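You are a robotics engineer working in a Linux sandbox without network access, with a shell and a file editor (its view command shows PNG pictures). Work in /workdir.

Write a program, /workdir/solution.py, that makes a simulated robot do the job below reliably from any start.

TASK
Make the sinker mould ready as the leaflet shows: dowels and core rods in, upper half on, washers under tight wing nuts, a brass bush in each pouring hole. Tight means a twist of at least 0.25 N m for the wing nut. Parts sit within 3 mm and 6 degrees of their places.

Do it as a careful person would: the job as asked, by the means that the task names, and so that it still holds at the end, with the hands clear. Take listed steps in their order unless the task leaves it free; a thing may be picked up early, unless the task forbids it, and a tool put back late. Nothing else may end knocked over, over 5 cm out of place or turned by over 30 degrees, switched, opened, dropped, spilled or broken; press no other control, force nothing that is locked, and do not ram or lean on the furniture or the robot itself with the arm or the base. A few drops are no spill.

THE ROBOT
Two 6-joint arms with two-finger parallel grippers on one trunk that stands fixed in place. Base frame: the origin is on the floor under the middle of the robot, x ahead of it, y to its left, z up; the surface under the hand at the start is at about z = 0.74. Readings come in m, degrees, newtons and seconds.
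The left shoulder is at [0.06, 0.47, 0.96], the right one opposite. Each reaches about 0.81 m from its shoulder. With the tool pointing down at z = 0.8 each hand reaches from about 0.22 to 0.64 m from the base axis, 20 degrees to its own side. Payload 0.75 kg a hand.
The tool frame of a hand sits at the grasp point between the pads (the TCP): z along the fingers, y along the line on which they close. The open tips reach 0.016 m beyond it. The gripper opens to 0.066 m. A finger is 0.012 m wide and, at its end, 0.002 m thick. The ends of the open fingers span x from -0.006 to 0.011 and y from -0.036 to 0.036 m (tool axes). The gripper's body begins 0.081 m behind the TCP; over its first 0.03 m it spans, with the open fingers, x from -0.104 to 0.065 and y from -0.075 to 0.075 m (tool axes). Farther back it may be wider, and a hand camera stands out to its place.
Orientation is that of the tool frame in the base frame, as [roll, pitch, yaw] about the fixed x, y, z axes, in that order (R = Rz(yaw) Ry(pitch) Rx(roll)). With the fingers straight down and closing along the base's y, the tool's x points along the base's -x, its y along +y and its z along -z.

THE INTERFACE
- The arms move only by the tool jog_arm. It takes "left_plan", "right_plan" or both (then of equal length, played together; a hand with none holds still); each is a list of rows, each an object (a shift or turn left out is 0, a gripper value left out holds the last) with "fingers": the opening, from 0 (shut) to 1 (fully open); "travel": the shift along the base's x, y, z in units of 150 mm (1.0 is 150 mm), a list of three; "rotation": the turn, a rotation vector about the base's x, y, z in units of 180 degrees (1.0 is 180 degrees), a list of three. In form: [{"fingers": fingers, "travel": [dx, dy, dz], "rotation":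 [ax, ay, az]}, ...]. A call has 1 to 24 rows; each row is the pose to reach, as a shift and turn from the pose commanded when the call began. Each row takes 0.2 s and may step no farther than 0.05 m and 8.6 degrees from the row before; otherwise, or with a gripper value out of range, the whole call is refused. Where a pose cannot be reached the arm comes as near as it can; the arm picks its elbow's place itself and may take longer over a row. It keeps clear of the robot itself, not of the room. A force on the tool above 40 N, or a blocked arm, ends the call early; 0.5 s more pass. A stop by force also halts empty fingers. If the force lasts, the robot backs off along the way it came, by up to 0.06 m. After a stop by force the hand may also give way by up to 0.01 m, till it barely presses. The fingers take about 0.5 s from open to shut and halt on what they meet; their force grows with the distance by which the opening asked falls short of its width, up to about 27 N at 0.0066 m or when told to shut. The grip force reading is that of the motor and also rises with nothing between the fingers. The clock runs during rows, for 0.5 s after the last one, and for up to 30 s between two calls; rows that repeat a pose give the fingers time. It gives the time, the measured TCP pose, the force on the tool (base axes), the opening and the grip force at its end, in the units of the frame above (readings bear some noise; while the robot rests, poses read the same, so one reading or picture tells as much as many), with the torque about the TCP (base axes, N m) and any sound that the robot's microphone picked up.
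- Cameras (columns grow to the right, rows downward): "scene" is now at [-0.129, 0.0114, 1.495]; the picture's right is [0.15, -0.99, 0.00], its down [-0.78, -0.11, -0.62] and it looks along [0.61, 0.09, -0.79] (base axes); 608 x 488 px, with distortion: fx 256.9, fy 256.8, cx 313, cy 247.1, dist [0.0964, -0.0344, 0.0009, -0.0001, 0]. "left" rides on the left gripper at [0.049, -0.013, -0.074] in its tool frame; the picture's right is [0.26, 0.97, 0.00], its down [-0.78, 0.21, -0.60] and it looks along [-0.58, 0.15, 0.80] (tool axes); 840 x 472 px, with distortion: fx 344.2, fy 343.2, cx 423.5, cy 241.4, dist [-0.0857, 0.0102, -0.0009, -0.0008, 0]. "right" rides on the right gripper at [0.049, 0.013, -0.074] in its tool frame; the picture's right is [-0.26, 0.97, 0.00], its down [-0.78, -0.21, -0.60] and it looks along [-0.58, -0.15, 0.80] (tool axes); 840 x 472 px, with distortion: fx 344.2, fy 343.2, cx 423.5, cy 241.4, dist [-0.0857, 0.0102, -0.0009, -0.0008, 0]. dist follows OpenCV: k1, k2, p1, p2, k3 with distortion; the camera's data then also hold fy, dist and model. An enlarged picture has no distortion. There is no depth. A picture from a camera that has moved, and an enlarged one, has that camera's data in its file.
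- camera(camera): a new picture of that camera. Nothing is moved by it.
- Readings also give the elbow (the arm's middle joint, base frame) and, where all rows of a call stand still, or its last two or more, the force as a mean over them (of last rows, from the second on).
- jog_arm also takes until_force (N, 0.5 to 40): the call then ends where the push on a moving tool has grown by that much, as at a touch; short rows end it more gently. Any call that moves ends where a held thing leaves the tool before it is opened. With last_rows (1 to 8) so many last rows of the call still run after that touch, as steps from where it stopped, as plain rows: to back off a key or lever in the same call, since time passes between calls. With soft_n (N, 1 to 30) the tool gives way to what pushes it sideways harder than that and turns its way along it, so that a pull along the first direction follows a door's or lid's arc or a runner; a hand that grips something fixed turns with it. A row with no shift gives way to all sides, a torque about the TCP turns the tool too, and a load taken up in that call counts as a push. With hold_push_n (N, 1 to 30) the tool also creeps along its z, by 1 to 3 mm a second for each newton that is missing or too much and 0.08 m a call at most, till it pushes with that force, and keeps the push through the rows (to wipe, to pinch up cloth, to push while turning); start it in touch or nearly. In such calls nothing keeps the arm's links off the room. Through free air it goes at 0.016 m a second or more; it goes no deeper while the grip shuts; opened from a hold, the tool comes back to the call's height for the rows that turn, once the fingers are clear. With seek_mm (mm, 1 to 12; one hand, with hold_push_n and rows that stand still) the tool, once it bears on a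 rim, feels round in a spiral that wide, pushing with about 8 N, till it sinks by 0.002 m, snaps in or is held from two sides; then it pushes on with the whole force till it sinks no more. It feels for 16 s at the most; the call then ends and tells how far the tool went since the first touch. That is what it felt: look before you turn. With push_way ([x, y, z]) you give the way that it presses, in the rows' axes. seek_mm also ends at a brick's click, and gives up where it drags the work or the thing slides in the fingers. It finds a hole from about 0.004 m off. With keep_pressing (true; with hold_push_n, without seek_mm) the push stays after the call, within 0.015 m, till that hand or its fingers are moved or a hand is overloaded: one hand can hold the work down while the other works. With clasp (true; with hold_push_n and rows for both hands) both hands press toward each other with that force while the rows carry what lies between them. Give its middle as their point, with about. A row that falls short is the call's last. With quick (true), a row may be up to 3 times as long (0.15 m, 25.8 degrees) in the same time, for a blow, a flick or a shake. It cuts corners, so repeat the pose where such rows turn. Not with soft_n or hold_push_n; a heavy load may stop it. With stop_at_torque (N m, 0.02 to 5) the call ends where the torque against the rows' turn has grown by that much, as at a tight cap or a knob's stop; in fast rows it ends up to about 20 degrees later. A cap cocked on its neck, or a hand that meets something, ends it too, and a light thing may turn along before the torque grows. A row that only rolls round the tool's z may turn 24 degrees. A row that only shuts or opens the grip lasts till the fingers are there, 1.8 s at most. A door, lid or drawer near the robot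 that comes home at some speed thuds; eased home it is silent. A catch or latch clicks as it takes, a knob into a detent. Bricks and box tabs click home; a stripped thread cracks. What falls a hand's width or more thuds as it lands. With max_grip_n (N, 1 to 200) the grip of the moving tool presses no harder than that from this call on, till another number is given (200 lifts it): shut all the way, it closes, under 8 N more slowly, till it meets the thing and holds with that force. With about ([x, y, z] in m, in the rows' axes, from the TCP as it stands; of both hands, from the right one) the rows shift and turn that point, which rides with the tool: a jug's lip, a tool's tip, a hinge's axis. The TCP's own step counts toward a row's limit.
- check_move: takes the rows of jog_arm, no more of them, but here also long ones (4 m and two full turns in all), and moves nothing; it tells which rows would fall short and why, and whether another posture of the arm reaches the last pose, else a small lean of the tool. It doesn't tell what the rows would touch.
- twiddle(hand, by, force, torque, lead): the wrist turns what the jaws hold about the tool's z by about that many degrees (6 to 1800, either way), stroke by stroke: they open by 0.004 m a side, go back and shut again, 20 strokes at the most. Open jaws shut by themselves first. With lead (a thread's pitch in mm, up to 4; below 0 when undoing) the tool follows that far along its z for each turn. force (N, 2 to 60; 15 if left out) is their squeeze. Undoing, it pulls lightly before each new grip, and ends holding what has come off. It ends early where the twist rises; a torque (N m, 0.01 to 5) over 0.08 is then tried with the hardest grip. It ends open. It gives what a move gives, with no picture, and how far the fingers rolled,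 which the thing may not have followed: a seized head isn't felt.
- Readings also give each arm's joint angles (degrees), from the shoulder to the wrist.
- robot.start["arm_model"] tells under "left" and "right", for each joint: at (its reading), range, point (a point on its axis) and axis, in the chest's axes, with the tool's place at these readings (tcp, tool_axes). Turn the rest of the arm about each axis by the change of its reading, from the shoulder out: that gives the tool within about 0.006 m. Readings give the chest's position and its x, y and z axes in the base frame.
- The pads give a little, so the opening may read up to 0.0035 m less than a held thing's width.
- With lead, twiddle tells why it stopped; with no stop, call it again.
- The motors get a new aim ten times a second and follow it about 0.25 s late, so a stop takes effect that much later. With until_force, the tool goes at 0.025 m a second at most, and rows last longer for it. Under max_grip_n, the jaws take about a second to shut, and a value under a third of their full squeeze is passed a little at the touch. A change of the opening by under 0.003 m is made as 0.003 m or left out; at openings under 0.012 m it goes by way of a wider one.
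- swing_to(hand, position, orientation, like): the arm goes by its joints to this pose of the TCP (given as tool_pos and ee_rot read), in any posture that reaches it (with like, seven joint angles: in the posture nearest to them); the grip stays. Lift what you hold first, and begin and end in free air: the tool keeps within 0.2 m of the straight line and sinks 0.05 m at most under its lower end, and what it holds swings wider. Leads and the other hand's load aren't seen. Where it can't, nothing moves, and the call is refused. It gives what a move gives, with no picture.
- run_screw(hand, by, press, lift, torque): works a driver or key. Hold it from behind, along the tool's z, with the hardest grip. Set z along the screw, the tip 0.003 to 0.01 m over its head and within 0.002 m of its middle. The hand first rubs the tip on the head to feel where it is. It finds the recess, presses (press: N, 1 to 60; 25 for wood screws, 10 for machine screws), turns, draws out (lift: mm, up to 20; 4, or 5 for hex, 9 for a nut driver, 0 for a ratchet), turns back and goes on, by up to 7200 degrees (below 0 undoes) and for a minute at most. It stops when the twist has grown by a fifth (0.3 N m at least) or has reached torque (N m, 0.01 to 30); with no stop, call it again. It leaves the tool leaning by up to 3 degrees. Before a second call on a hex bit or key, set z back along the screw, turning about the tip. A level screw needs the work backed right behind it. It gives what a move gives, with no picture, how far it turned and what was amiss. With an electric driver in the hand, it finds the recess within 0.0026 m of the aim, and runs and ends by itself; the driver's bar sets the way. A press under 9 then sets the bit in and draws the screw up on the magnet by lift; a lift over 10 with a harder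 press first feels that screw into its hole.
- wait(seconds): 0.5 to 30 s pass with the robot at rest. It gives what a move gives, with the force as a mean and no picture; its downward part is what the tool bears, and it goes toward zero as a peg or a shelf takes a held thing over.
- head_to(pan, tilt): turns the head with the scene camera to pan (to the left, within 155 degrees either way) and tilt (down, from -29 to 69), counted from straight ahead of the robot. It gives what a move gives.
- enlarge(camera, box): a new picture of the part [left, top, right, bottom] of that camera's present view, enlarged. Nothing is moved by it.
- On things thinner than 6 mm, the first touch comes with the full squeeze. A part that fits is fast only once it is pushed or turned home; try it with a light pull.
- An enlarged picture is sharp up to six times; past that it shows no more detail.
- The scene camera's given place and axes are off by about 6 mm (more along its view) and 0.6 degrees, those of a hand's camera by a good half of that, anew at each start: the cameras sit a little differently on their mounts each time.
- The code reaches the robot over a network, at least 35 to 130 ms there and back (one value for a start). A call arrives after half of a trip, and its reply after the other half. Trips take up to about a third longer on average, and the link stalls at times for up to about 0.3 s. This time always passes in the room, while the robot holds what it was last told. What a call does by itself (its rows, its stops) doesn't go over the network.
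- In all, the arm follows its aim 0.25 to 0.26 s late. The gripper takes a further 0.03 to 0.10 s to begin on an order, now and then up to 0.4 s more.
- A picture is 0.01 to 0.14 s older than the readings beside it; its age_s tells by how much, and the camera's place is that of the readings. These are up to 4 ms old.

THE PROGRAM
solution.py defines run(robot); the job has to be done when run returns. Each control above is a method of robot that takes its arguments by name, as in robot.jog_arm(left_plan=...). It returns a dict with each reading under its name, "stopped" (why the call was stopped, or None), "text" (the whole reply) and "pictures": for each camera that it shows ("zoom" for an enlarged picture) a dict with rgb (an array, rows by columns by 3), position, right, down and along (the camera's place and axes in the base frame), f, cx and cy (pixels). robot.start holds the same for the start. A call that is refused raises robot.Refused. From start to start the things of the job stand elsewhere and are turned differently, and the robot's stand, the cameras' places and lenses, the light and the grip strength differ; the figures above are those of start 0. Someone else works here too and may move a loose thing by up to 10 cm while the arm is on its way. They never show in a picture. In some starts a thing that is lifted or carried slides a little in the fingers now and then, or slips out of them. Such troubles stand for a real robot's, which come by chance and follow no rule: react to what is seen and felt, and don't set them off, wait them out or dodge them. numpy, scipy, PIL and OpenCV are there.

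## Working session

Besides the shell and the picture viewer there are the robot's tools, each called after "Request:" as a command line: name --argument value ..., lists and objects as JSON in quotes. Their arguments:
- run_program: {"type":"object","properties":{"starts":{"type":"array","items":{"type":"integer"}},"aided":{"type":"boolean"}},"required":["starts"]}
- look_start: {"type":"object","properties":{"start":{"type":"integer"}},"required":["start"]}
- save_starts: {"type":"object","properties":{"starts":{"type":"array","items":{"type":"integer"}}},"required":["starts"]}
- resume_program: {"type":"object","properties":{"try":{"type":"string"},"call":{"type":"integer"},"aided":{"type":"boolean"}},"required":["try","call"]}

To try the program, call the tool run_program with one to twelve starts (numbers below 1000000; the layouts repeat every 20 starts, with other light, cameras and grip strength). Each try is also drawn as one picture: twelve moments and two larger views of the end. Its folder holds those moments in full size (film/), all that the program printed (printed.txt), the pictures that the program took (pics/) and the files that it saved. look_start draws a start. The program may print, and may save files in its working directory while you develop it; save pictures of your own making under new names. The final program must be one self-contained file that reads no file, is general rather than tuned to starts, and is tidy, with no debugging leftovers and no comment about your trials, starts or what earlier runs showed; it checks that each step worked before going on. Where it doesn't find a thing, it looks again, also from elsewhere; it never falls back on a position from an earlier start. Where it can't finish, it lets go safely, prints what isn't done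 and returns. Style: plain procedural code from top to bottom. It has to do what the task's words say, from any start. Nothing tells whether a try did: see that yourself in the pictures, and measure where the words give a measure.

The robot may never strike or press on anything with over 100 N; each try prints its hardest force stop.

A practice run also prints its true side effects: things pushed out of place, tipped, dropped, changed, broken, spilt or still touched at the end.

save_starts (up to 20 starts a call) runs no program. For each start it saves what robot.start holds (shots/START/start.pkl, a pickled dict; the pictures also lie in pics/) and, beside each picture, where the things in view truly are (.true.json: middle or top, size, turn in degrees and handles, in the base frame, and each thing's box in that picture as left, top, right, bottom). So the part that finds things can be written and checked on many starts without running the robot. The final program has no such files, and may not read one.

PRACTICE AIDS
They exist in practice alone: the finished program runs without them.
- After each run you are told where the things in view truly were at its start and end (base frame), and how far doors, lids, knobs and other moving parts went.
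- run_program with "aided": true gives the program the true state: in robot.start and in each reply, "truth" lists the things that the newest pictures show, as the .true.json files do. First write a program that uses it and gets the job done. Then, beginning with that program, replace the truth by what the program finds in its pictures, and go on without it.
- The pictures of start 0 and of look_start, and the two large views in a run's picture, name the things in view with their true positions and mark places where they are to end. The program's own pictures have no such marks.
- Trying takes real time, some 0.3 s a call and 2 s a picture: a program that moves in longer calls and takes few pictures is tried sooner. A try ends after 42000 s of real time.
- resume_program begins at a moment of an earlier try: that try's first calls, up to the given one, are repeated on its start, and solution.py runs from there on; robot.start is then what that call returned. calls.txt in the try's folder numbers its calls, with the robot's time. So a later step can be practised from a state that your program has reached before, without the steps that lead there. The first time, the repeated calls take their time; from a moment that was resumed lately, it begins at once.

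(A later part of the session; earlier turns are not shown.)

```bash
cd /workdir; cat src/p9_job.py
```

```text
# ---------------------------------------------------------------- knowing where everything is

GOOD_AGREEMENT = 0.75


def new_job(robot):
    job = Record(robot=robot, arms={}, things=[], front=0.22, clutter=np.full(MAP_SIZE, TABLE, np.float32),
                 dice=np.random.default_rng(0), strokes=0, vain=[], drawn_to=np.zeros(3))
    for kind in FITTINGS[:3] + tuple(kind for kind, count in PARTS.items() for _ in range(count)):
        first = FIRST_THING + 6 * len(job.things)
        job.things.append(Record(kind=kind, slot=slice(first, first + 6), T=None, hand=None, seat=None, stud=None, tries=0))
    job.base = job.things[0]
    for hand in HANDS:
        read = read_pose(robot.start, hand)
        job.arms[hand] = Record(read=read, mount=inverse(read) @ camera_pose(robot.start["pictures"][hand]),
                                aim=joints_for(hand, read)[0], held=None, load=0, asked=FULL_OPENING, astray=True, parked=False)
    forget(job)
    note_readings(job, robot.start)
    return job


def forget(job):
    """Goes back to what is known without any picture, but for the rough places of the large things."""
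    job.error, job.P = np.zeros(FIRST_THING), np.zeros((job.things[-1].slot.stop,) * 2)
    job.green, job.hints, job.mistakes, job.calibrated = {}, [], [], False
    job.P[SCENE, SCENE] = doubt(6, 0.55)
    for hand in HANDS:
        job.P[ZEROS[hand], ZEROS[hand]] = np.diag(np.array([0.8, 0.4, 0.4, 2.6, 2.6, 2.6]) * DEG) ** 2
        job.P[STAND[hand], STAND[hand]] = doubt(np.array([9, 3, 2]), np.array([0.3, 0.4, 0.05]))
        job.P[LOCAL[hand], LOCAL[hand]] = LOCAL_DOUBT
        job.P[MOUNT[hand], MOUNT[hand]] = doubt(np.array([3, 3.2, 4.5]), 0.3)
    for thing in job.things:
        thing.sure = thing.surveyed = False
        if thing.T is not None and thing.kind in LARGE:
            shake(job, thing, 5, 1)
        else:
            thing.T = None
    carry_along(job)


def survey(job):
    """With the hands out of the way, checks each thing's place in the scene camera's view and looks for the missing."""
    for hand in HANDS:
        park(job, hand)
    job.scene = None
    view = job.scene = scene_view(job)
    for thing in known(job, *LARGE):
        if not follow_up(job, view, thing, (1, 0.4), (5, 2.5)):
            lose(job, thing)
    for thing in loose(job):
        found = thing.stud is None and sight(job, view, thing)
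        if found and not found.good:
            lose(job, thing)
    job.front = front_edge(job, view)
    discover(job, view)
    chart_clutter(job, view)
    for thing in known(job):
        thing.surveyed = True


def study_fingers(job, views):
    """Learns where a hand's camera sits from its dark fingers, which stand out best in the brightest of its views."""
    brightest = {name: np.max([getattr(view, name) for view in views], 0) for name in ("smooth", "level")}
    view = Record(**{**vars(views[-1]), **brightest})
    for finger in fingers_of(job, view.camera):
        sight(job, view, finger)


def study_all(job, views):
    """Learns from a hand's first views, trying other orders of them if they don't come to agree."""
    def memory():
        return job.error.copy(), job.P.copy(), [thing.T for thing in job.things]

    def recall(error, P, places):
        job.error, job.P = error.copy(), P.copy()
        for thing, T in zip(job.things, places):
            thing.T = T

    before, outcomes = memory(), []
    order = sorted(views, key=lambda view: -sum(weight ** 0.5 for _, weight in large_in(job, view)))
    for first in range(len(views)):
        recall(*before)
        fits = [found for view in order[first:] + order[:first] for found in study(job, view, rough=True)]
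        large_in(job, views[-1])
        outcomes.append((sum(found.weight * found.support for found in fits) / sum([found.weight for found in fits], 1), memory()))
        if outcomes[-1][0] > GOOD_AGREEMENT:
            break
    recall(*max(outcomes, key=lambda outcome: outcome[0])[1])


def calibrate(job):
    """Shows each hand's camera the bench from several sides, which tells how the arm differs from its readings."""
    for hand, side in zip(HANDS, (1, -1)):
        arm, views, mounts = job.arms[hand], [], []
        for x, y, yaw, lean in ((0.36, 0.13, -140, 0), (0.4, 0.1, -70, -20), (0.42, 0.3, -20, -30),
                                (0.42, 0.35, 50, 15), (0.4, 0.2, 100, 0)):
            travel(job, hand, pose([x, side * y, TABLE + 0.16]) @ spin(2, side * yaw * DEG) @ spin(1, lean * DEG) @ DOWN)
            views.append(hand_view(job, hand))
            mounts.append(gap(inverse(arm.read) @ views[-1].read, arm.mount))
        arm.mount = nudge(arm.mount, np.mean(mounts, 0))
        study_fingers(job, views)
        study_all(job, views)
    job.calibrated = True
    chart_clutter(job, job.scene)


def view_from_above(job, point, distance=0.075, anew=False):
    """Takes a hand over a point and gives its view, if one gets there."""
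    hand, T = pose_over(job, point, distance, FULL_OPENING, anew)
    if hand is None:
        return None
    travel(job, hand, T, FULL_OPENING)
    return look(job, hand)


def inspect(job, thing):
    """Takes a close look at a part, from two sides if need be; one that is not there counts as missing."""
    for anew in (False, True):
        view = view_from_above(job, thing.T[:3, 3], anew=anew)
        if view and (follow_up(job, view, thing, (1, 1), (5, 4)) if thing.kind == "upper" else
                     thing.kind == "nut" and is_on_stud(job, view, thing) or identify(job, view, thing)):
            thing.sure = True
            break
    else:
        job.mistakes.append((thing.kind, thing.T[:3, 3]))
        thing.T, thing.surveyed = None, False
    if view:
        discover(job, view)


def inspect_all(job):
    """Inspects each part that has not had a close look since it moved, and the places where missing ones last were."""
    last = SHOULDER["right"]
    for _ in range(50):
        things = [thing for thing in loose(job) if not thing.sure and thing.stud is None]
        if things:
            thing = min(things, key=lambda thing: np.linalg.norm(thing.T[:3, 3] - last))
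            last = thing.T[:3, 3]
            inspect(job, thing)
        elif job.hints:
            kind, T = job.hints.pop()
            T[2, 3] = floor_under(job, lambda _: T[:3, 3]) + 0.01
            taken = any(np.linalg.norm((thing.T - T)[:2, 3]) < 0.01 for thing in loose(job, kind))
            if kind in PARTS and missing(job, kind) and not taken:
                believe(job, missing(job, kind)[0], T, doubt(5, 5))


def search_bench(job, kind):
    """Goes over the bench with the hands' cameras until nothing of a kind is missing."""
    job.mistakes = []
    for x, way in ((job.front + 0.08, 1), (job.front + 0.22, -1)):
        for y in np.arange(-0.52, 0.53, 0.13) * way:
            view = missing(job, kind) and view_from_above(job, np.array([x, y, TABLE + 0.02]), 0.11, anew=True)
            if view:
                discover(job, view)
                inspect_all(job)


def take_stock(job):
    survey(job)
    if not job.calibrated:
        calibrate(job)
    for thing in job.things[:3]:
        if thing.T is None:
            search_bench(job, thing.kind)
    if job.base.T is None:
        raise Trouble("the mould is not found")
    inspect_all(job)


# ---------------------------------------------------------------- the job

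# How often a part is picked up, the base is drawn, and a trouble may follow another with no part seated between them.
MOST_TRIES, MOST_STROKES, MOST_IDLE = 14, 20, 12


def move_part(job, things, seats, barred=0):
    """Takes one of some parts a step toward one of the seats, or to a parking place; tells whether any has a grip."""
    kind = things[0].kind
    route = plan_route(job, kind, [job.base.T @ seat for seat in seats], barred)
    move = min((best_move(job, thing, route) for thing in things), key=lambda move: move.cost - 20 * lies_on_mould(job, move.thing))
    if move.cost == np.inf:
        return False
    thing, hand = move.thing, pick_up(job, move, route)
    index, turned = best_place(job, hand, route)
    if index >= len(seats):
        set_down(job, hand, route, index, turned)
    elif kind == "nut":
        start_nut(job, hand, seats[index])
    else:
        insert(job, hand, seats[index] @ turned)
        believe_on_base(job, thing, seats[index] @ turned, SEAT_PLAY[kind])
        let_go(job, hand)
        for _ in range(3):
            if kind == "upper" and sticks(job, thing):
                press_down(job, thing)
        if not note_seat(job, thing, seats):
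            raise Trouble(f"the {kind} does not sit right")
    return True


def make_room(job, things):
    """Helps with parts that can't be taken to a free seat: frees another seat, or takes a neighbour or a part aside."""
    def distance(other):
        return min(np.linalg.norm((other.T - thing.T)[:2, 3]) for thing in things) - FORMS[other.kind].radius

    kind = things[0].kind
    seats = free_seats(job, kind)
    for other in known(job, kind) if kind in ("dowel", "rod", "bush") else ():
        seat = other.seat
        if seat is not None and other.tries < MOST_TRIES:
            other.seat = None
            route = plan_route(job, kind, [job.base.T @ seat])
            if any(best_move(job, thing, route).cost < np.inf for thing in things) and move_part(job, [other], seats):
                return
            other.seat = seat
    barred = sum(np.linalg.norm(MAP_POINTS - thing.T[:2, 3], axis=-1) < 0.08 for thing in things).astype(np.float32)
    for other in sorted((other for other in loose(job) if other not in things), key=distance):
        if distance(other) < 0.015 and other.stud is None and move_part(job, [other], [], barred):
            return
    push_aside(job, min(things, key=lambda thing: thing.tries))


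def search_seats(job, kind):
    """Looks whether a part that is missing is in a seat after all."""
    for seat in free_seats(job, kind):
        for thing in missing(job, kind)[:1]:
            view = view_from_above(job, (job.base.T @ seat)[:3, 3], anew=True)
            believe_on_base(job, thing, seat, SEAT_PLAY[kind])
            if view and (is_on_stud(job, view, thing) if kind == "nut" else follow_up(job, view, thing, (0.3, 1), (1, 3))):
                thing.sure = True
            else:
                thing.T = None


def search_mould(job, kind):
    """Looks for a missing part all over the mould."""
    for x, y in product((-0.1, -0.035, 0.035, 0.1), (-0.03, 0.025)):
        if not loose(job, kind):
            job.hints.append((kind, job.base.T @ pose([x, y, 0])))
            inspect_all(job)


def fit_kind(job, kind):
    """Takes all parts of a kind to their seats."""
    while free_seats(job, kind):
        inspect_all(job)
        for search_there in (search_seats, search_mould, search_bench):
            if not loose(job, kind):
                search_there(job, kind)
        if kind != "nut" and any(note_seat(job, thing, free_seats(job, kind)) for thing in loose(job, kind)):
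            continue
        things = [thing for thing in loose(job, kind) if thing.tries < MOST_TRIES]
        started = [thing for thing in things if thing.stud is not None]
        if not things:
            raise Trouble(f"no {kind} is to be had")
        if started:
            run_down(job, started[0])
        elif not move_part(job, things, free_seats(job, kind)):
            make_room(job, things)


def bring_mould_near(job):
    """Draws the base to where the hands can work on it, after taking the parts on its way aside."""
    before = job.strokes
    while job.strokes < MOST_STROKES and np.linalg.norm(job.base.T[:3, 3] - job.drawn_to) > 0.02:
        strokes = plan_drags(job)
        if not strokes:
            job.drawn_to = job.base.T[:3, 3]
            break
        swept = swept_cells(strokes)
        in_way = [thing for thing in loose(job) if swept.ravel()[cells_of(apply(thing.T, FORMS[thing.kind].point))].any()]
        if not any(move_part(job, [thing], [], cv2.dilate(swept, disc(10))) for thing in in_way if not thing.tries):
            job.strokes += 1
            drag(job, strokes[0])
        inspect_all(job)
    if job.strokes > before:
        take_stock(job)


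def check_seated(job, kind):
    """Looks whether the seated parts of a kind still sit right; one that does not is loose again."""
    view = None
    for thing in sorted(known(job, kind), key=lambda thing: thing.seat[0, 3]):
        seat = min(SEATS[kind], key=lambda seat: np.linalg.norm(gap(seat, thing.seat)[:3]))
        local = seat @ spin(2, yaw_of(inverse(seat) @ thing.seat))
        for tries in range(view is None, 3):
            view = view_from_above(job, (job.base.T @ seat)[:3, 3], anew=tries > 1) if tries else view
            believe_on_base(job, thing, local, SEAT_PLAY[kind])
            thing.sure = not view or bool(follow_up(job, view, thing, (0.3, 1), (3, 10)))
            if note_seat(job, thing, [seat]):
                break
        else:
            thing.sure = False
            raise Trouble(f"a {kind} has left its seat")


def free_hand(job, hand, tries):
    """After a trouble, lifts a hand clear and has it put down what it still holds, less fussily with each try."""
    arm = job.arms[hand]
    if arm.held and not is_gripping(arm):
        lose(job, arm.held)
        arm.held, arm.load = None, 0
    if not arm.held and is_gripping(arm):
        set_jaws(job, hand, arm.opening + 6 * MM)
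    arm.astray |= not arm.parked
    regain(job, hand)
    if arm.held:
        find_held(job, hand, look(job, hand))
        if tries > 3:
            lay_down(job, hand)
        else:
            route = plan_route(job, arm.held.kind, [], tilts=[pose(R=place_of(job, arm.held)[:3, :3])] if tries % 2 else None)
            set_down(job, hand, route, *best_place(job, hand, route))


def do_job(job):
    take_stock(job)
    bring_mould_near(job)
    for kind in PARTS:
        if kind == "upper" and any(not lies_on_mould(job, upper) for upper in loose(job, kind)):
            check_seated(job, "dowel")
            check_seated(job, "rod")
        fit_kind(job, kind)
    check_seated(job, "bush")


def clear_hands(job):
    for tries in range(7):
        try:
            for hand in HANDS:
                free_hand(job, hand, tries)
            for hand in HANDS:
                park(job, hand)
            return
        except (Trouble, job.robot.Refused) as trouble:
            print(trouble)


def run(robot):
    job = new_job(robot)
    robot.head_to(pan=0, tilt=52)
    most_left, idle = np.inf, 0
    while idle < MOST_IDLE:
        try:
            do_job(job)
            break
        except (Trouble, robot.Refused) as trouble:
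            print(trouble)
        left = sum(len(free_seats(job, kind)) for kind in PARTS)
        most_left, idle = min(left, most_left), 0 if left < most_left else idle + 1
        clear_hands(job)
        if idle % 4 == 3 and not any(arm.held for arm in job.arms.values()):
            forget(job)
    clear_hands(job)
    undone = [f"{len(free_seats(job, kind))} {kind}" for kind in PARTS if free_seats(job, kind)]
    print("Not in place: " + ", ".join(undone) if undone else "The mould is ready.")
```

```bash
cd /workdir; cat src/p8_handle.py
```

```text
# ---------------------------------------------------------------- picking up and putting down

# How far above its seat a part first meets the mould, and the points of the part that meet it (millimetres).
ENTRY = dict(dowel=15, rod=3.5, upper=28, washer=12, nut=8, bush=7.6)
LEADS = dict(dowel=[(0, 0, -15)], rod=[(0, 0, -10), (0, 0, 37)], upper=[(x, 0, -8) for x in STUD_X],
             washer=[(0, 0, -2)], nut=[(0, 0, -10)], bush=[(0, 0, -11)])
# How far over its seat a part is let go at most, and how far down it is taken if not all the way (millimetres).
RELEASE_HEIGHT = dict(dowel=5, rod=4.5, upper=5, washer=9.5, nut=14, bush=4.5)
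DEEP_ENOUGH = dict(rod=1.6, washer=8.5, nut=5)
# How far the aim may lead a part that does not follow it.
MOST_LEAD = 6 * MM
# How far a part that has been let into its seat may be from it.
SEAT_PLAY = {kind: doubt(np.array([0.4, 1.2 if kind == "rod" else 0.4, 2.5]), 0.5) for kind in PARTS}
# The wrist's strokes on a wing nut: the fingers go some way before they meet the wings.
WING_PLAY = 43 * DEG
STROKE, STROKE_END = np.pi + WING_PLAY, 160 * DEG
ROUND_HUB, CLEAR_OF_WINGS = 22 * MM, 58 * MM
# The torque (N m) to which a nut is tightened; it leaves a margin for the friction in the wrist.
TIGHT = 0.5
# The force (N) from which on a pull can't be the friction in the arm's joints.
PULL_FELT = 6.5


def opening_for(room, T, width):
    """The widest opening for which the finger tips have room at T."""
    spaces = np.array([tip_room(room.tips, T[None], width, play)[0] for play in PLAYS])
    return width + PLAYS[np.argmax(spaces > min(spaces.max(), 0) - MM)]


def grip_pose(job, move):
    """The tool's pose for a move's grip, with the finger tips just clear of the ground, and the opening to come with."""
    room, T = room_of(job, move.thing), move.thing.T @ move.turn @ move.grip.T
    opening = opening_for(room, T, move.grip.width)
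    space = tip_room(room.plain.ravel(), T[None], move.grip.width, opening - move.grip.width)[0]
    return lifted(job, move.hand, T, np.clip(0.7 * MM - space, 0, LEEWAY)), opening


def come_down(job, hand, T, point):
    """Lowers a point of the tool the last centimetre, making up for what the first steps missed."""
    extra = np.zeros(3)
    for height in (11, 7, 3, 0, 0, 0):
        goal = lifted(job, hand, T, height * MM)
        creep(job, hand, pose(extra) @ goal, point)
        off = apply(tool_of(job, hand), point) - apply(goal, point)
        if not height and off[2] < 0.6 * MM:
            break
        extra -= off * ([0.4, 0.4, 0] if height else [0, 0, 0.8])


def is_gripping(arm):
    return arm.opening > arm.asked + 0.7 * MM


def check_loose(job, hand, thing):
    """Looks at a thing before it is touched; a part that fits poorly where it was is made out anew."""
    view = look(job, hand, thing)
    if not follow_up(job, view, thing, (0.7, 1.5), (3, 6)) and (thing.kind in LARGE or not identify(job, view, thing)):
        thing.sure = False
        raise Trouble(f"the {thing.kind} is not where it was")
    if thing.kind == "nut":
        settle(job, thing)


def find_held(job, hand, view):
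    """Tells whether a view shows how the held part sits in the hand."""
    thing = job.arms[hand].held
    if not is_gripping(job.arms[hand]):
        raise Trouble(f"the {thing.kind} has slipped out of the hand")
    return bool(follow_up(job, view, thing, (0.4, 1.5), (2.5, 9)))


def still_serves(job, move):
    """Looks at a part from the hand's present place and tells whether the move to take it still stands."""
    before = grip_pose(job, move)[0]
    check_loose(job, move.hand, move.thing)
    moved = gap(grip_pose(job, move)[0], before)
    costs = grip_costs(job, room_of(job, move.thing), [move.thing.T], move.turn[None], [move.grip])[0]
    return np.linalg.norm(moved / np.repeat([0.02, 0.4], 3)) < 1 and costs[0, HANDS.index(move.hand), 0] < move.effort + 2


def come_near(job, move):
    """Takes a hand to just over the part of a move; tells whether two looks on the way bear the move out."""
    T, opening = grip_pose(job, move)
    travel(job, move.hand, lifted(job, move.hand, T, 0.05), opening)
    if not still_serves(job, move):
        return False
    glide(job, move.hand, lifted(job, move.hand, grip_pose(job, move)[0], 0.016))
    if still_serves(job, move):
        return True
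    lift(job, move.hand, 0.03)
    return False


def pick_up(job, move, route):
    """Takes a part and tells in which hand; the move is chosen anew if a closer look speaks against it."""
    thing = move.thing
    thing.tries += 1
    for _ in range(4):
        if come_near(job, move):
            break
        move = best_move(job, thing, route)
        if move.cost == np.inf:
            raise Trouble(f"no grip for the {thing.kind}")
    else:
        raise Trouble(f"no steady grip for the {thing.kind}")
    hand, arm = move.hand, job.arms[move.hand]
    T, opening = grip_pose(job, move)
    set_jaws(job, hand, opening)
    come_down(job, hand, T, TIP)
    set_jaws(job, hand, 0)
    thing.sure = thing.surveyed = False
    for board in known(job, *BOARDS):
        if np.linalg.norm((board.T - T)[:2, 3]) < 0.18:
            shake(job, board, 0.3, 0.1)
    if not (is_gripping(arm) and -4.5 * MM < arm.opening - move.grip.width < 3 * MM):
        set_jaws(job, hand, opening)
        raise Trouble(f"the fingers missed the {thing.kind}")
    meant = inverse(move.grip.T)
    held = nudge(meant, gap(inverse(tool_of(job, hand)) @ thing.T @ move.turn, meant) * [1, 0, 1, 0, 1, 0])
    believe(job, thing, held, doubt(0.8, 8 if thing.kind == "nut" else 2.5), hand)
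    arm.held, arm.grip, arm.load = thing, move.grip, move.grip.load
    lift(job, hand, 0.045, 7 * MM)
    find_held(job, hand, look(job, hand))
    return hand


def let_go(job, hand):
    """Opens the hand and draws it up; the part has been entered where it should come to rest, and is looked for there."""
    arm = job.arms[hand]
    thing, T = arm.held, tool_of(job, hand)
    arm.held, arm.load = None, 0
    if thing.kind == "upper":
        follow(job, hand, [arm.q])
    set_jaws(job, hand, opening_for(room_of(job, thing), T, arm.grip.width))
    if is_rolled(T):
        glide(job, hand, pose(T[:3, 2] * [-0.026, -0.026, -0.002]) @ T, 7 * MM)
    lift(job, hand, 0.04, 7 * MM)
    thing.sure = bool(follow_up(job, look(job, hand, thing), thing, (0.3, 1), (3, 10)))


def set_down(job, hand, route, index, turned):
    """Lets a held part go at a place of its route, from which it falls into that place's rest."""
    thing, goal, rest = job.arms[hand].held, route.places[index] @ turned, route.rests[index] @ turned
    travel(job, hand, lifted(job, hand, goal @ inverse(thing.T), 0.04))
    glide(job, hand, lifted(job, hand, goal @ inverse(thing.T), 0.018))
    height = -0.5 * MM if find_held(job, hand, look(job, hand)) else 3 * MM
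    come_down(job, hand, raised(goal, height) @ inverse(thing.T), thing.T[:3, 3])
    rest = nudge(rest, np.r_[gap(place_of(job, thing), goal)[:2], 0, 0, 0, 0])
    believe(job, thing, rest, doubt(0.8, 2), sway=np.diag([1, 1, 0, 0, 0, 1]) @ tool_sway(job, hand, rest[:3, 3]))
    let_go(job, hand)


def lay_down(job, hand):
    """Lowers a held part onto whatever is under it and lets go there."""
    thing, T = job.arms[hand].held, tool_of(job, hand)
    points = np.vstack([apply(thing.T, FORMS[thing.kind].point), *hand_points(job.arms[hand].opening)])
    follow(job, hand, line_to(job, hand, raised(T, -headroom(room_of(job).tips, T[None], points)[0]), 7 * MM), rest=1)
    believe(job, thing, place_of(job, thing), doubt(3, 6))
    let_go(job, hand)


def misfit(job, thing, seat):
    """How far each leading point of a part is from where it belongs."""
    leads = np.array(LEADS[thing.kind]) * MM
    return apply(place_of(job, thing), leads) - apply(job.base.T @ seat, leads)


def over_seat(job, thing, seat, height):
    """The tool's pose that holds a part some millimetres over a seat; a nut keeps the heading that it has."""
    goal = raised(job.base.T @ seat, height * MM)
    if thing.kind == "nut":
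        goal = goal @ spin(2, yaw_of(inverse(goal) @ place_of(job, thing)))
    return goal @ inverse(thing.T)


def hold_over(job, hand, seat, height):
    thing = job.arms[hand].held
    creep(job, hand, over_seat(job, thing, seat, height), apply(thing.T, np.mean(LEADS[thing.kind], 0) * MM))


def check_both(job, hand):
    """Finds the mould and, as it tells, the held part in one picture.

    The scene camera helps out where the upper half or the fingers hide the mould from the hand's own camera.
    """
    thing, view = job.arms[hand].held, look(job, hand, job.base)
    seen = find_held(job, hand, view)
    if thing.kind == "upper" or not follow_up(job, view, job.base, (0.3, 0.1), (2.5, 1.5)):
        view = glance(job, job.base.T[:3, 3] + 0.04 * EZ)
        if not follow_up(job, view, job.base, (0.3, 0.1), (2.5, 1.5)):
            raise Trouble("the mould is not where it was")
    found = thing.kind == "upper" and sight(job, view, thing)
    if found and not found.good:
        raise Trouble("the upper half is not where it was in the hand")
    return seen


def line_up(job, hand, seat, extra):
    """Brings a held part just over where it enters a seat; extra gathers what the aim has to lead by."""
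    thing, seen = job.arms[hand].held, False
    height = ENTRY[thing.kind] + 2.5
    for tries in range(8):
        for more in (6, 3, 0):
            hold_over(job, hand, pose(extra) @ seat, height + more)
        seen = seen or check_both(job, hand)
        if not seen and tries > 1:
            raise Trouble(f"the {thing.kind} is not seen in the hand")
        off = misfit(job, thing, seat) @ job.base.T[:3, :3] - height * MM * EZ
        if seen and np.linalg.norm(off[:, :2], axis=1).max() < (0.4 + 0.07 * tries) * MM:
            break
        extra[:] = np.clip(extra - off.mean(0) * (0.6 if tries else 0.3), -MOST_LEAD, MOST_LEAD)


def heights_over(job, thing, seat):
    """How many millimetres a held part is over its seat; a rod swivels in the fingers, so only its handle counts."""
    return misfit(job, thing, seat)[:1 if thing.kind == "rod" else None, 2] / MM


def is_in(job, thing, seat):
    """Whether a held part is far enough into a seat to be let go."""
    aside = np.abs(misfit(job, thing, seat)[:, :2]).max()
    return heights_over(job, thing, seat).max() < RELEASE_HEIGHT[thing.kind] and aside < 4 * MM


def lower(job, hand, aim, seat):
    """Lowers a held part step by step until it is in its seat or stays behind."""
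    thing = job.arms[hand].held
    wanted = ENTRY[thing.kind] - 1
    for step in range(10):
        hold_over(job, hand, aim, wanted)
        height = heights_over(job, thing, seat).mean()
        if height < DEEP_ENOUGH.get(thing.kind, 0.8) or height > wanted + 4.5:
            break
        wanted = max(wanted - (3 if step < 2 else 5), min(wanted - 3, -1))


def feel_in(job, hand):
    """Lets a held part that bears on a rim feel round for its hole and sink into it."""
    arm = job.arms[hand]
    note_readings(job, job.robot.jog_arm(**{hand + "_plan": [{}, {}]}, hold_push_n=6, seek_mm=3, push_way=[0, 0, -1]))
    arm.way = np.zeros(6)
    swing(job, hand, aim_for(arm, hand, arm.q, arm.q))
    check_both(job, hand)


def insert(job, hand, seat):
    """Lowers a held part into its seat, with a new aim each time that it does not find its way in."""
    thing, extra = job.arms[hand].held, np.zeros(3)
    entry = ENTRY[thing.kind]
    travel(job, hand, lifted(job, hand, job.base.T @ seat @ inverse(thing.T), (entry + 25) * MM))
    check_both(job, hand)
    glide(job, hand, over_seat(job, thing, seat, entry + 6), 6 * MM)
    for tries in range(6):
        aim = pose(np.r_[job.dice.normal(size=2), 0] * 0.1 * tries * MM) @ seat
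        line_up(job, hand, aim, extra)
        lower(job, hand, pose(extra) @ aim, seat)
        for _ in range(dict(upper=3, dowel=1, bush=1, washer=tries // 2).get(thing.kind, 0)):
            if not is_in(job, thing, seat):
                feel_in(job, hand)
        if is_in(job, thing, seat):
            return
    raise Trouble(f"the {thing.kind} does not go in")


def note_seat(job, thing, seats):
    """Enters a part as seated if it is seen in one of some seats, and tells so."""
    local = inverse(job.base.T) @ thing.T
    leeway = np.array(dict(dowel=(2.5, 2.5, 4), rod=(1.5, 2.5, 4), nut=(2.5, 2.5, 3.5)).get(thing.kind, 2.5)) * MM
    for seat in seats if thing.sure else ():
        askew = np.linalg.norm(gap(local, seat)[3:]) if thing.kind == "upper" else angle_between(local[:3, 2], seat[:3, 2])
        if np.linalg.norm(gap(local, seat)[:3] / leeway) < 1 and askew < (1 if thing.kind == "upper" else 5) * DEG:
            thing.seat = local
            job.base.kind = "mould" if thing.kind == "upper" else job.base.kind
            carry_along(job)
    return thing.seat is not None


def sticks(job, upper):
    """Whether the upper half is over its seat, but higher at one end."""
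    off = misfit(job, upper, SEATS["upper"][0])
    return upper.sure and np.abs(off[:, :2]).max() < 3 * MM and 2.5 * MM < off[:, 2].max() and off[:, 2].min() < 10 * MM


def set_finger(job, thing, point):
    """Sets shut fingers on a point that is given in the axes of a thing, and tells with which hand."""
    hand, T = pose_over(job, apply(thing.T, point), TIP[2], 0)
    if hand is None:
        raise Trouble(f"no finger gets at the {thing.kind}")
    travel(job, hand, lifted(job, hand, T, 0.04), FULL_OPENING)
    if not follow_up(job, look(job, hand, thing), thing, (0.7, 1.5), (3, 3)):
        thing.sure = False
        raise Trouble(f"the {thing.kind} is not where it was")
    set_jaws(job, hand, 0)
    T = pose(apply(thing.T, point), T[:3, :3]) @ pose(-TIP)
    glide(job, hand, lifted(job, hand, T, 0.016))
    come_down(job, hand, T, TIP)
    thing.sure = thing.surveyed = False
    return hand


def press_down(job, upper):
    """Presses on the higher end of the upper half, and looks at it again."""
    hand = set_finger(job, upper, np.array([np.sign(upper.T[2, 0]) * 84, -6, 8]) * MM)
    arm = job.arms[hand]
    push = yielding(hand, arm.q, 0, -12 * EZ) - yielding(hand, arm.q, 0)
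    path = [arm.q] * 3 + line_to(job, hand, raised(tool_of(job, hand), -3 * MM), 4 * MM)
    aims = [aim_for(arm, hand, q, last) + min(1, i / 3) * push for i, (q, last) in enumerate(zip(path[1:], path), 1)]
    send(job, hand, aims + aims[-1:] * 2)
    lift(job, hand, 0.045)
    set_jaws(job, hand, FULL_OPENING)
    upper.sure = bool(follow_up(job, look(job, hand, upper), upper, (0.3, 0.5), (3, 3)))


def push_aside(job, thing):
    """Pushes a part along the ground to where there is more room."""
    thing.tries += 1
    start, end = best_push(job, thing)
    hand = set_finger(job, thing, apply(inverse(thing.T), start))
    glide(job, hand, pose(end - start) @ tool_of(job, hand), 5 * MM)
    thing.T = pose((end - thing.T[:3, 3]) * [1, 1, 0]) @ thing.T
    glide(job, hand, pose(4 * MM * unit(start - end)) @ tool_of(job, hand))
    lift(job, hand, 0.045)


# ---------------------------------------------------------------- the wing nuts

def find_on_stud(job, view, nut, seat, vague):
    """Tells whether a view shows a nut on a stud, about as it is believed to be or else turned any way."""
    def try_at(yaw, play, least):
        spread = doubt(np.array([0.2, 0.2, play]), np.array([0.3, 0.3, 9]))
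        believe_on_base(job, nut, seat @ pose(np.clip(local[2, 3], 0, 8 * MM) * EZ) @ spin(2, yaw), spread)
        return sight(job, view, nut, least=least) or Record(support=0, good=False)

    local = inverse(job.base.T @ seat) @ nut.T
    if not vague and try_at(yaw_of(local), 0.6, 0.6).good:
        return True
    return try_at(max(np.arange(0, 180, 18) * DEG, key=lambda yaw: try_at(yaw, 3, 1).support), 3, None).good


def is_on_stud(job, view, nut):
    """Tells whether a nut that is believed to lie near a stud is on it, and enters it so."""
    before = nut.T
    for seat in free_seats(job, "nut") if job.base.kind == "mould" else ():
        if np.linalg.norm((job.base.T @ seat - before)[:2, 3]) < 0.03:
            nut.T = raised(job.base.T @ seat, 5 * MM)
            if find_on_stud(job, view, nut, seat, vague=True):
                nut.stud = seat
                return True
            believe(job, nut, before, doubt(5, 5))
    return False


def on_stud(job, hand, nut, vague=False):
    """Looks at a nut on its stud and gives its height over the seat."""
    view = look(job, hand, job.base)
    if not follow_up(job, view, job.base, (0.2, 0.1), (2.5, 1.5)):
        raise Trouble("the mould is not where it was")
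    if not find_on_stud(job, view, nut, nut.stud, vague):
        nut.stud = None
        lose(job, nut)
        raise Trouble("the nut is not on its stud")
    return nut.T[2, 3] - (job.base.T @ nut.stud)[2, 3]


def over_stud(job, nut, height):
    """The tool's pose on the stud's axis and square to the wings, with the tips at a height over the nut's seat."""
    return job.base.T @ nut.stud @ spin(2, yaw_of(inverse(job.base.T) @ nut.T)) @ pose(height * EZ) @ DOWN @ pose(-TIP * EZ)


def wound_back(job, hand, T):
    """T turned by half turns so that the wrist has a whole stroke ahead of it."""
    roll, first = readings_for(job, hand, T)[0][5], STROKE_END - STROKE - 20 * DEG
    return T @ spin(2, (roll - first) % np.pi + first - roll)


def straddle(job, hand, nut):
    """Sets the open hand round the nut, ready for a stroke."""
    arm = job.arms[hand]
    for _ in range(4):
        T = wound_back(job, hand, over_stud(job, nut, -4 * MM))
        roll = readings_for(job, hand, T)[0][5]
        if abs(roll - arm.q[5]) > 15 * DEG:
            swing(job, hand, np.r_[arm.aim[:5], roll])
        off = apply(tool_of(job, hand), TIP * EZ) - apply(T, TIP * EZ)
        if np.linalg.norm(off * [1, 1, 0.5]) < 1.5 * MM:
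            break
        creep(job, hand, T, TIP * EZ)


def twist(job, hand):
    """Rolls the wrist clockwise to the end of its stroke; tells whether it met a resistance before."""
    arm = job.arms[hand]
    for _ in range(6):
        axis, angles = chain(hand, arm.aim)[0][:3, 2], np.arange(8 * DEG, min(STROKE_END + 4 * DEG - arm.aim[5], 3), 8 * DEG)
        if not len(angles):
            break
        rows = [dict(rotation=list(axis * angle / np.pi)) for angle in angles]
        reply = job.robot.jog_arm(**{hand + "_plan": rows}, stop_at_torque=0.3)
        stopped = reply["stopped"] or ""
        if "torque" in stopped or "left the tool" in stopped:
            note_readings(job, reply)
            swing(job, hand, np.r_[arm.aim[:5], arm.q[5]])
            if "torque" in stopped:
                return True
        else:
            take_reply(job, hand, reply)
            arm.aim = arm.aim + angles[-1] * np.eye(6)[5]
    return False


def tighten(job, hand):
    """Presses on the wings until the wrist steadily bears the torque that is wanted; tells whether it came to that."""
    arm, torques = job.arms[hand], [0]
    while len(torques) < 16 and arm.q[5] < JOINT_HIGH[5] - 4 * DEG and min(torques[-2:]) < TIGHT:
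        swing(job, hand, np.r_[arm.aim[:5], arm.q[5] + 4 * DEG])
        torques.append(arm.torque)
    swing(job, hand, np.r_[arm.aim[:5], arm.q[5] - 3 * DEG])
    return min(torques[-2:]) >= TIGHT


def has_caught(job, hand):
    """Tells by a light pull whether the thread holds the nut."""
    T = tool_of(job, hand)
    for height in (3, 6):
        creep(job, hand, raised(T, height * MM))
        if job.arms[hand].force[2] < -PULL_FELT:
            return True
    return False


def start_nut(job, hand, seat):
    """Sets a held nut on its stud, gives it its first turn and lets go."""
    arm = job.arms[hand]
    nut = arm.held
    for _ in range(4):
        roll = readings_for(job, hand, job.base.T @ seat @ inverse(nut.T))[0][5]
        insert(job, hand, seat @ spin(2, roll + STROKE_END))
        twist(job, hand)
        if has_caught(job, hand):
            break
        lift(job, hand, 0.02)
    else:
        raise Trouble("the nut does not catch")
    local = seat @ pose(7 * MM * EZ) @ spin(2, yaw_of(inverse(job.base.T) @ place_of(job, nut)))
    believe_on_base(job, nut, local, doubt(1, 1))
    arm.held, nut.stud = None, seat
    set_jaws(job, hand, CLEAR_OF_WINGS)
    creep(job, hand, tool_of(job, hand))


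def run_down(job, nut):
    """Turns a started nut down by its wings between loose fingers, and tightens it."""
    above = over_stud(job, nut, 0.025)
    hand = min(HANDS, key=lambda hand: strain(job, hand, np.array([wound_back(job, hand, above)]))[0] + job.arms[hand].parked)
    if np.linalg.norm((tool_of(job, hand) - above)[:3, 3]) > 0.04:
        travel(job, hand, wound_back(job, hand, above), CLEAR_OF_WINGS)
    heights = [on_stud(job, hand, nut, vague=True)]
    while len(heights) < 28 and (len(heights) < 9 or heights[-1] < max(heights[-7:]) - MM):
        straddle(job, hand, nut)
        heights.append(on_stud(job, hand, nut))
        straddle(job, hand, nut)
        set_jaws(job, hand, ROUND_HUB)
        tight = twist(job, hand) and tighten(job, hand)
        nut.T = pose(nut.T[:3, 3]) @ spin(2, yaw_of(tool_of(job, hand)) + WING_PLAY)
        set_jaws(job, hand, CLEAR_OF_WINGS)
        if tight:
            lift(job, hand, 0.03)
            on_stud(job, hand, nut)
            nut.sure = True
            if note_seat(job, nut, [nut.stud]):
                return
            break
    raise Trouble("the nut does not go down")


# ---------------------------------------------------------------- drawing the base

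HARDEST_PULL = 28


def compliance(hand, q):
    T, points, axes = chain(hand, q)
    J = np.cross(axes, T[:3, 3] - points).T
    return J / STIFFNESS @ J.T


def draw_along(job, stroke, goal):
    """Eases the weight of the gripped base and leads the finger tips to a goal, pulling as hard as it takes."""
    hand, arm = stroke.hand, job.arms[stroke.hand]
    first, in_vain = tool_of(job, hand), 0
    pull, easing = 4 * unit(goal - apply(first, TIP)[:2]), -3 if abs(first[2, 1]) > 0.1 else 3
    for _ in range(len(stroke.states) + 8):
        T = tool_of(job, hand)
        step = goal - apply(T, TIP)[:2]
        if np.linalg.norm(step) < 6 * MM or arm.opening < 0.045 or in_vain > 2:
            break
        step *= min(1, 0.012 / np.linalg.norm(step))
        wanted = pose(np.r_[apply(T, TIP)[:2] + step, apply(first, TIP)[2]]) @ spin(2, yaw_of(T @ inverse(first)))
        q = solve(job, hand, wanted @ pose(R=first[:3, :3]) @ pose(-TIP))
        aim = q + yielding(hand, q, 0, np.r_[pull, easing]) + np.sign(q - arm.q) * FRICTION_LAG * [1, 1, 1, 0, 0, 0]
        send(job, hand, [(aim + arm.aim) / 2, aim, aim])
        moved = (apply(tool_of(job, hand), TIP) - apply(T, TIP))[:2]
        pull = pull + 0.8 * np.linalg.solve(compliance(hand, q)[:2, :2], step - moved)
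        in_vain += np.linalg.norm(pull) > HARDEST_PULL and np.linalg.norm(moved) < 2 * MM
        pull *= min(1, HARDEST_PULL / np.linalg.norm(pull))


def drag(job, stroke):
    """Takes the base by one end, draws it along a stroke and finds it again; a stroke that fails is not tried again."""
    hand, arm, base = stroke.hand, job.arms[stroke.hand], job.base
    travel(job, hand, lifted(job, hand, base.T @ stroke.grip, 0.06), FULL_OPENING)
    check_loose(job, hand, base)
    glide(job, hand, lifted(job, hand, base.T @ stroke.grip, 0.025))
    glide(job, hand, base.T @ stroke.grip, 6 * MM)
    set_jaws(job, hand, 0)
    held, before = inverse(tool_of(job, hand)) @ base.T, state_of(base.T)
    start, goal = (on_base(state, stroke.end * DRAG_X, BLOCK_Y * MM) for state in (before, stroke.states[-1]))
    try:
        draw_along(job, stroke, goal)
    except Trouble as trouble:
        print(trouble)
    for _ in range(2):
        send(job, hand, [arm.q + yielding(hand, arm.q, 0)] * 2)
    believe(job, base, base_poses(state_of(tool_of(job, hand) @ held)), doubt(0.01, 0.01))
    for board in known(job, *BOARDS):
        shake(job, board, 1, 0.3)
    set_jaws(job, hand, FULL_OPENING)
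    lift(job, hand, 0.07)
    if not follow_up(job, look(job, hand, base), base, (7, 3.5), (14, 7)):
        raise Trouble("the base is not where it was drawn")
    if np.linalg.norm(on_base(state_of(base.T), stroke.end * DRAG_X, BLOCK_Y * MM) - start) < 0.3 * np.linalg.norm(goal - start):
        job.vain.append((before, stroke.end, unit(goal - start)))
```

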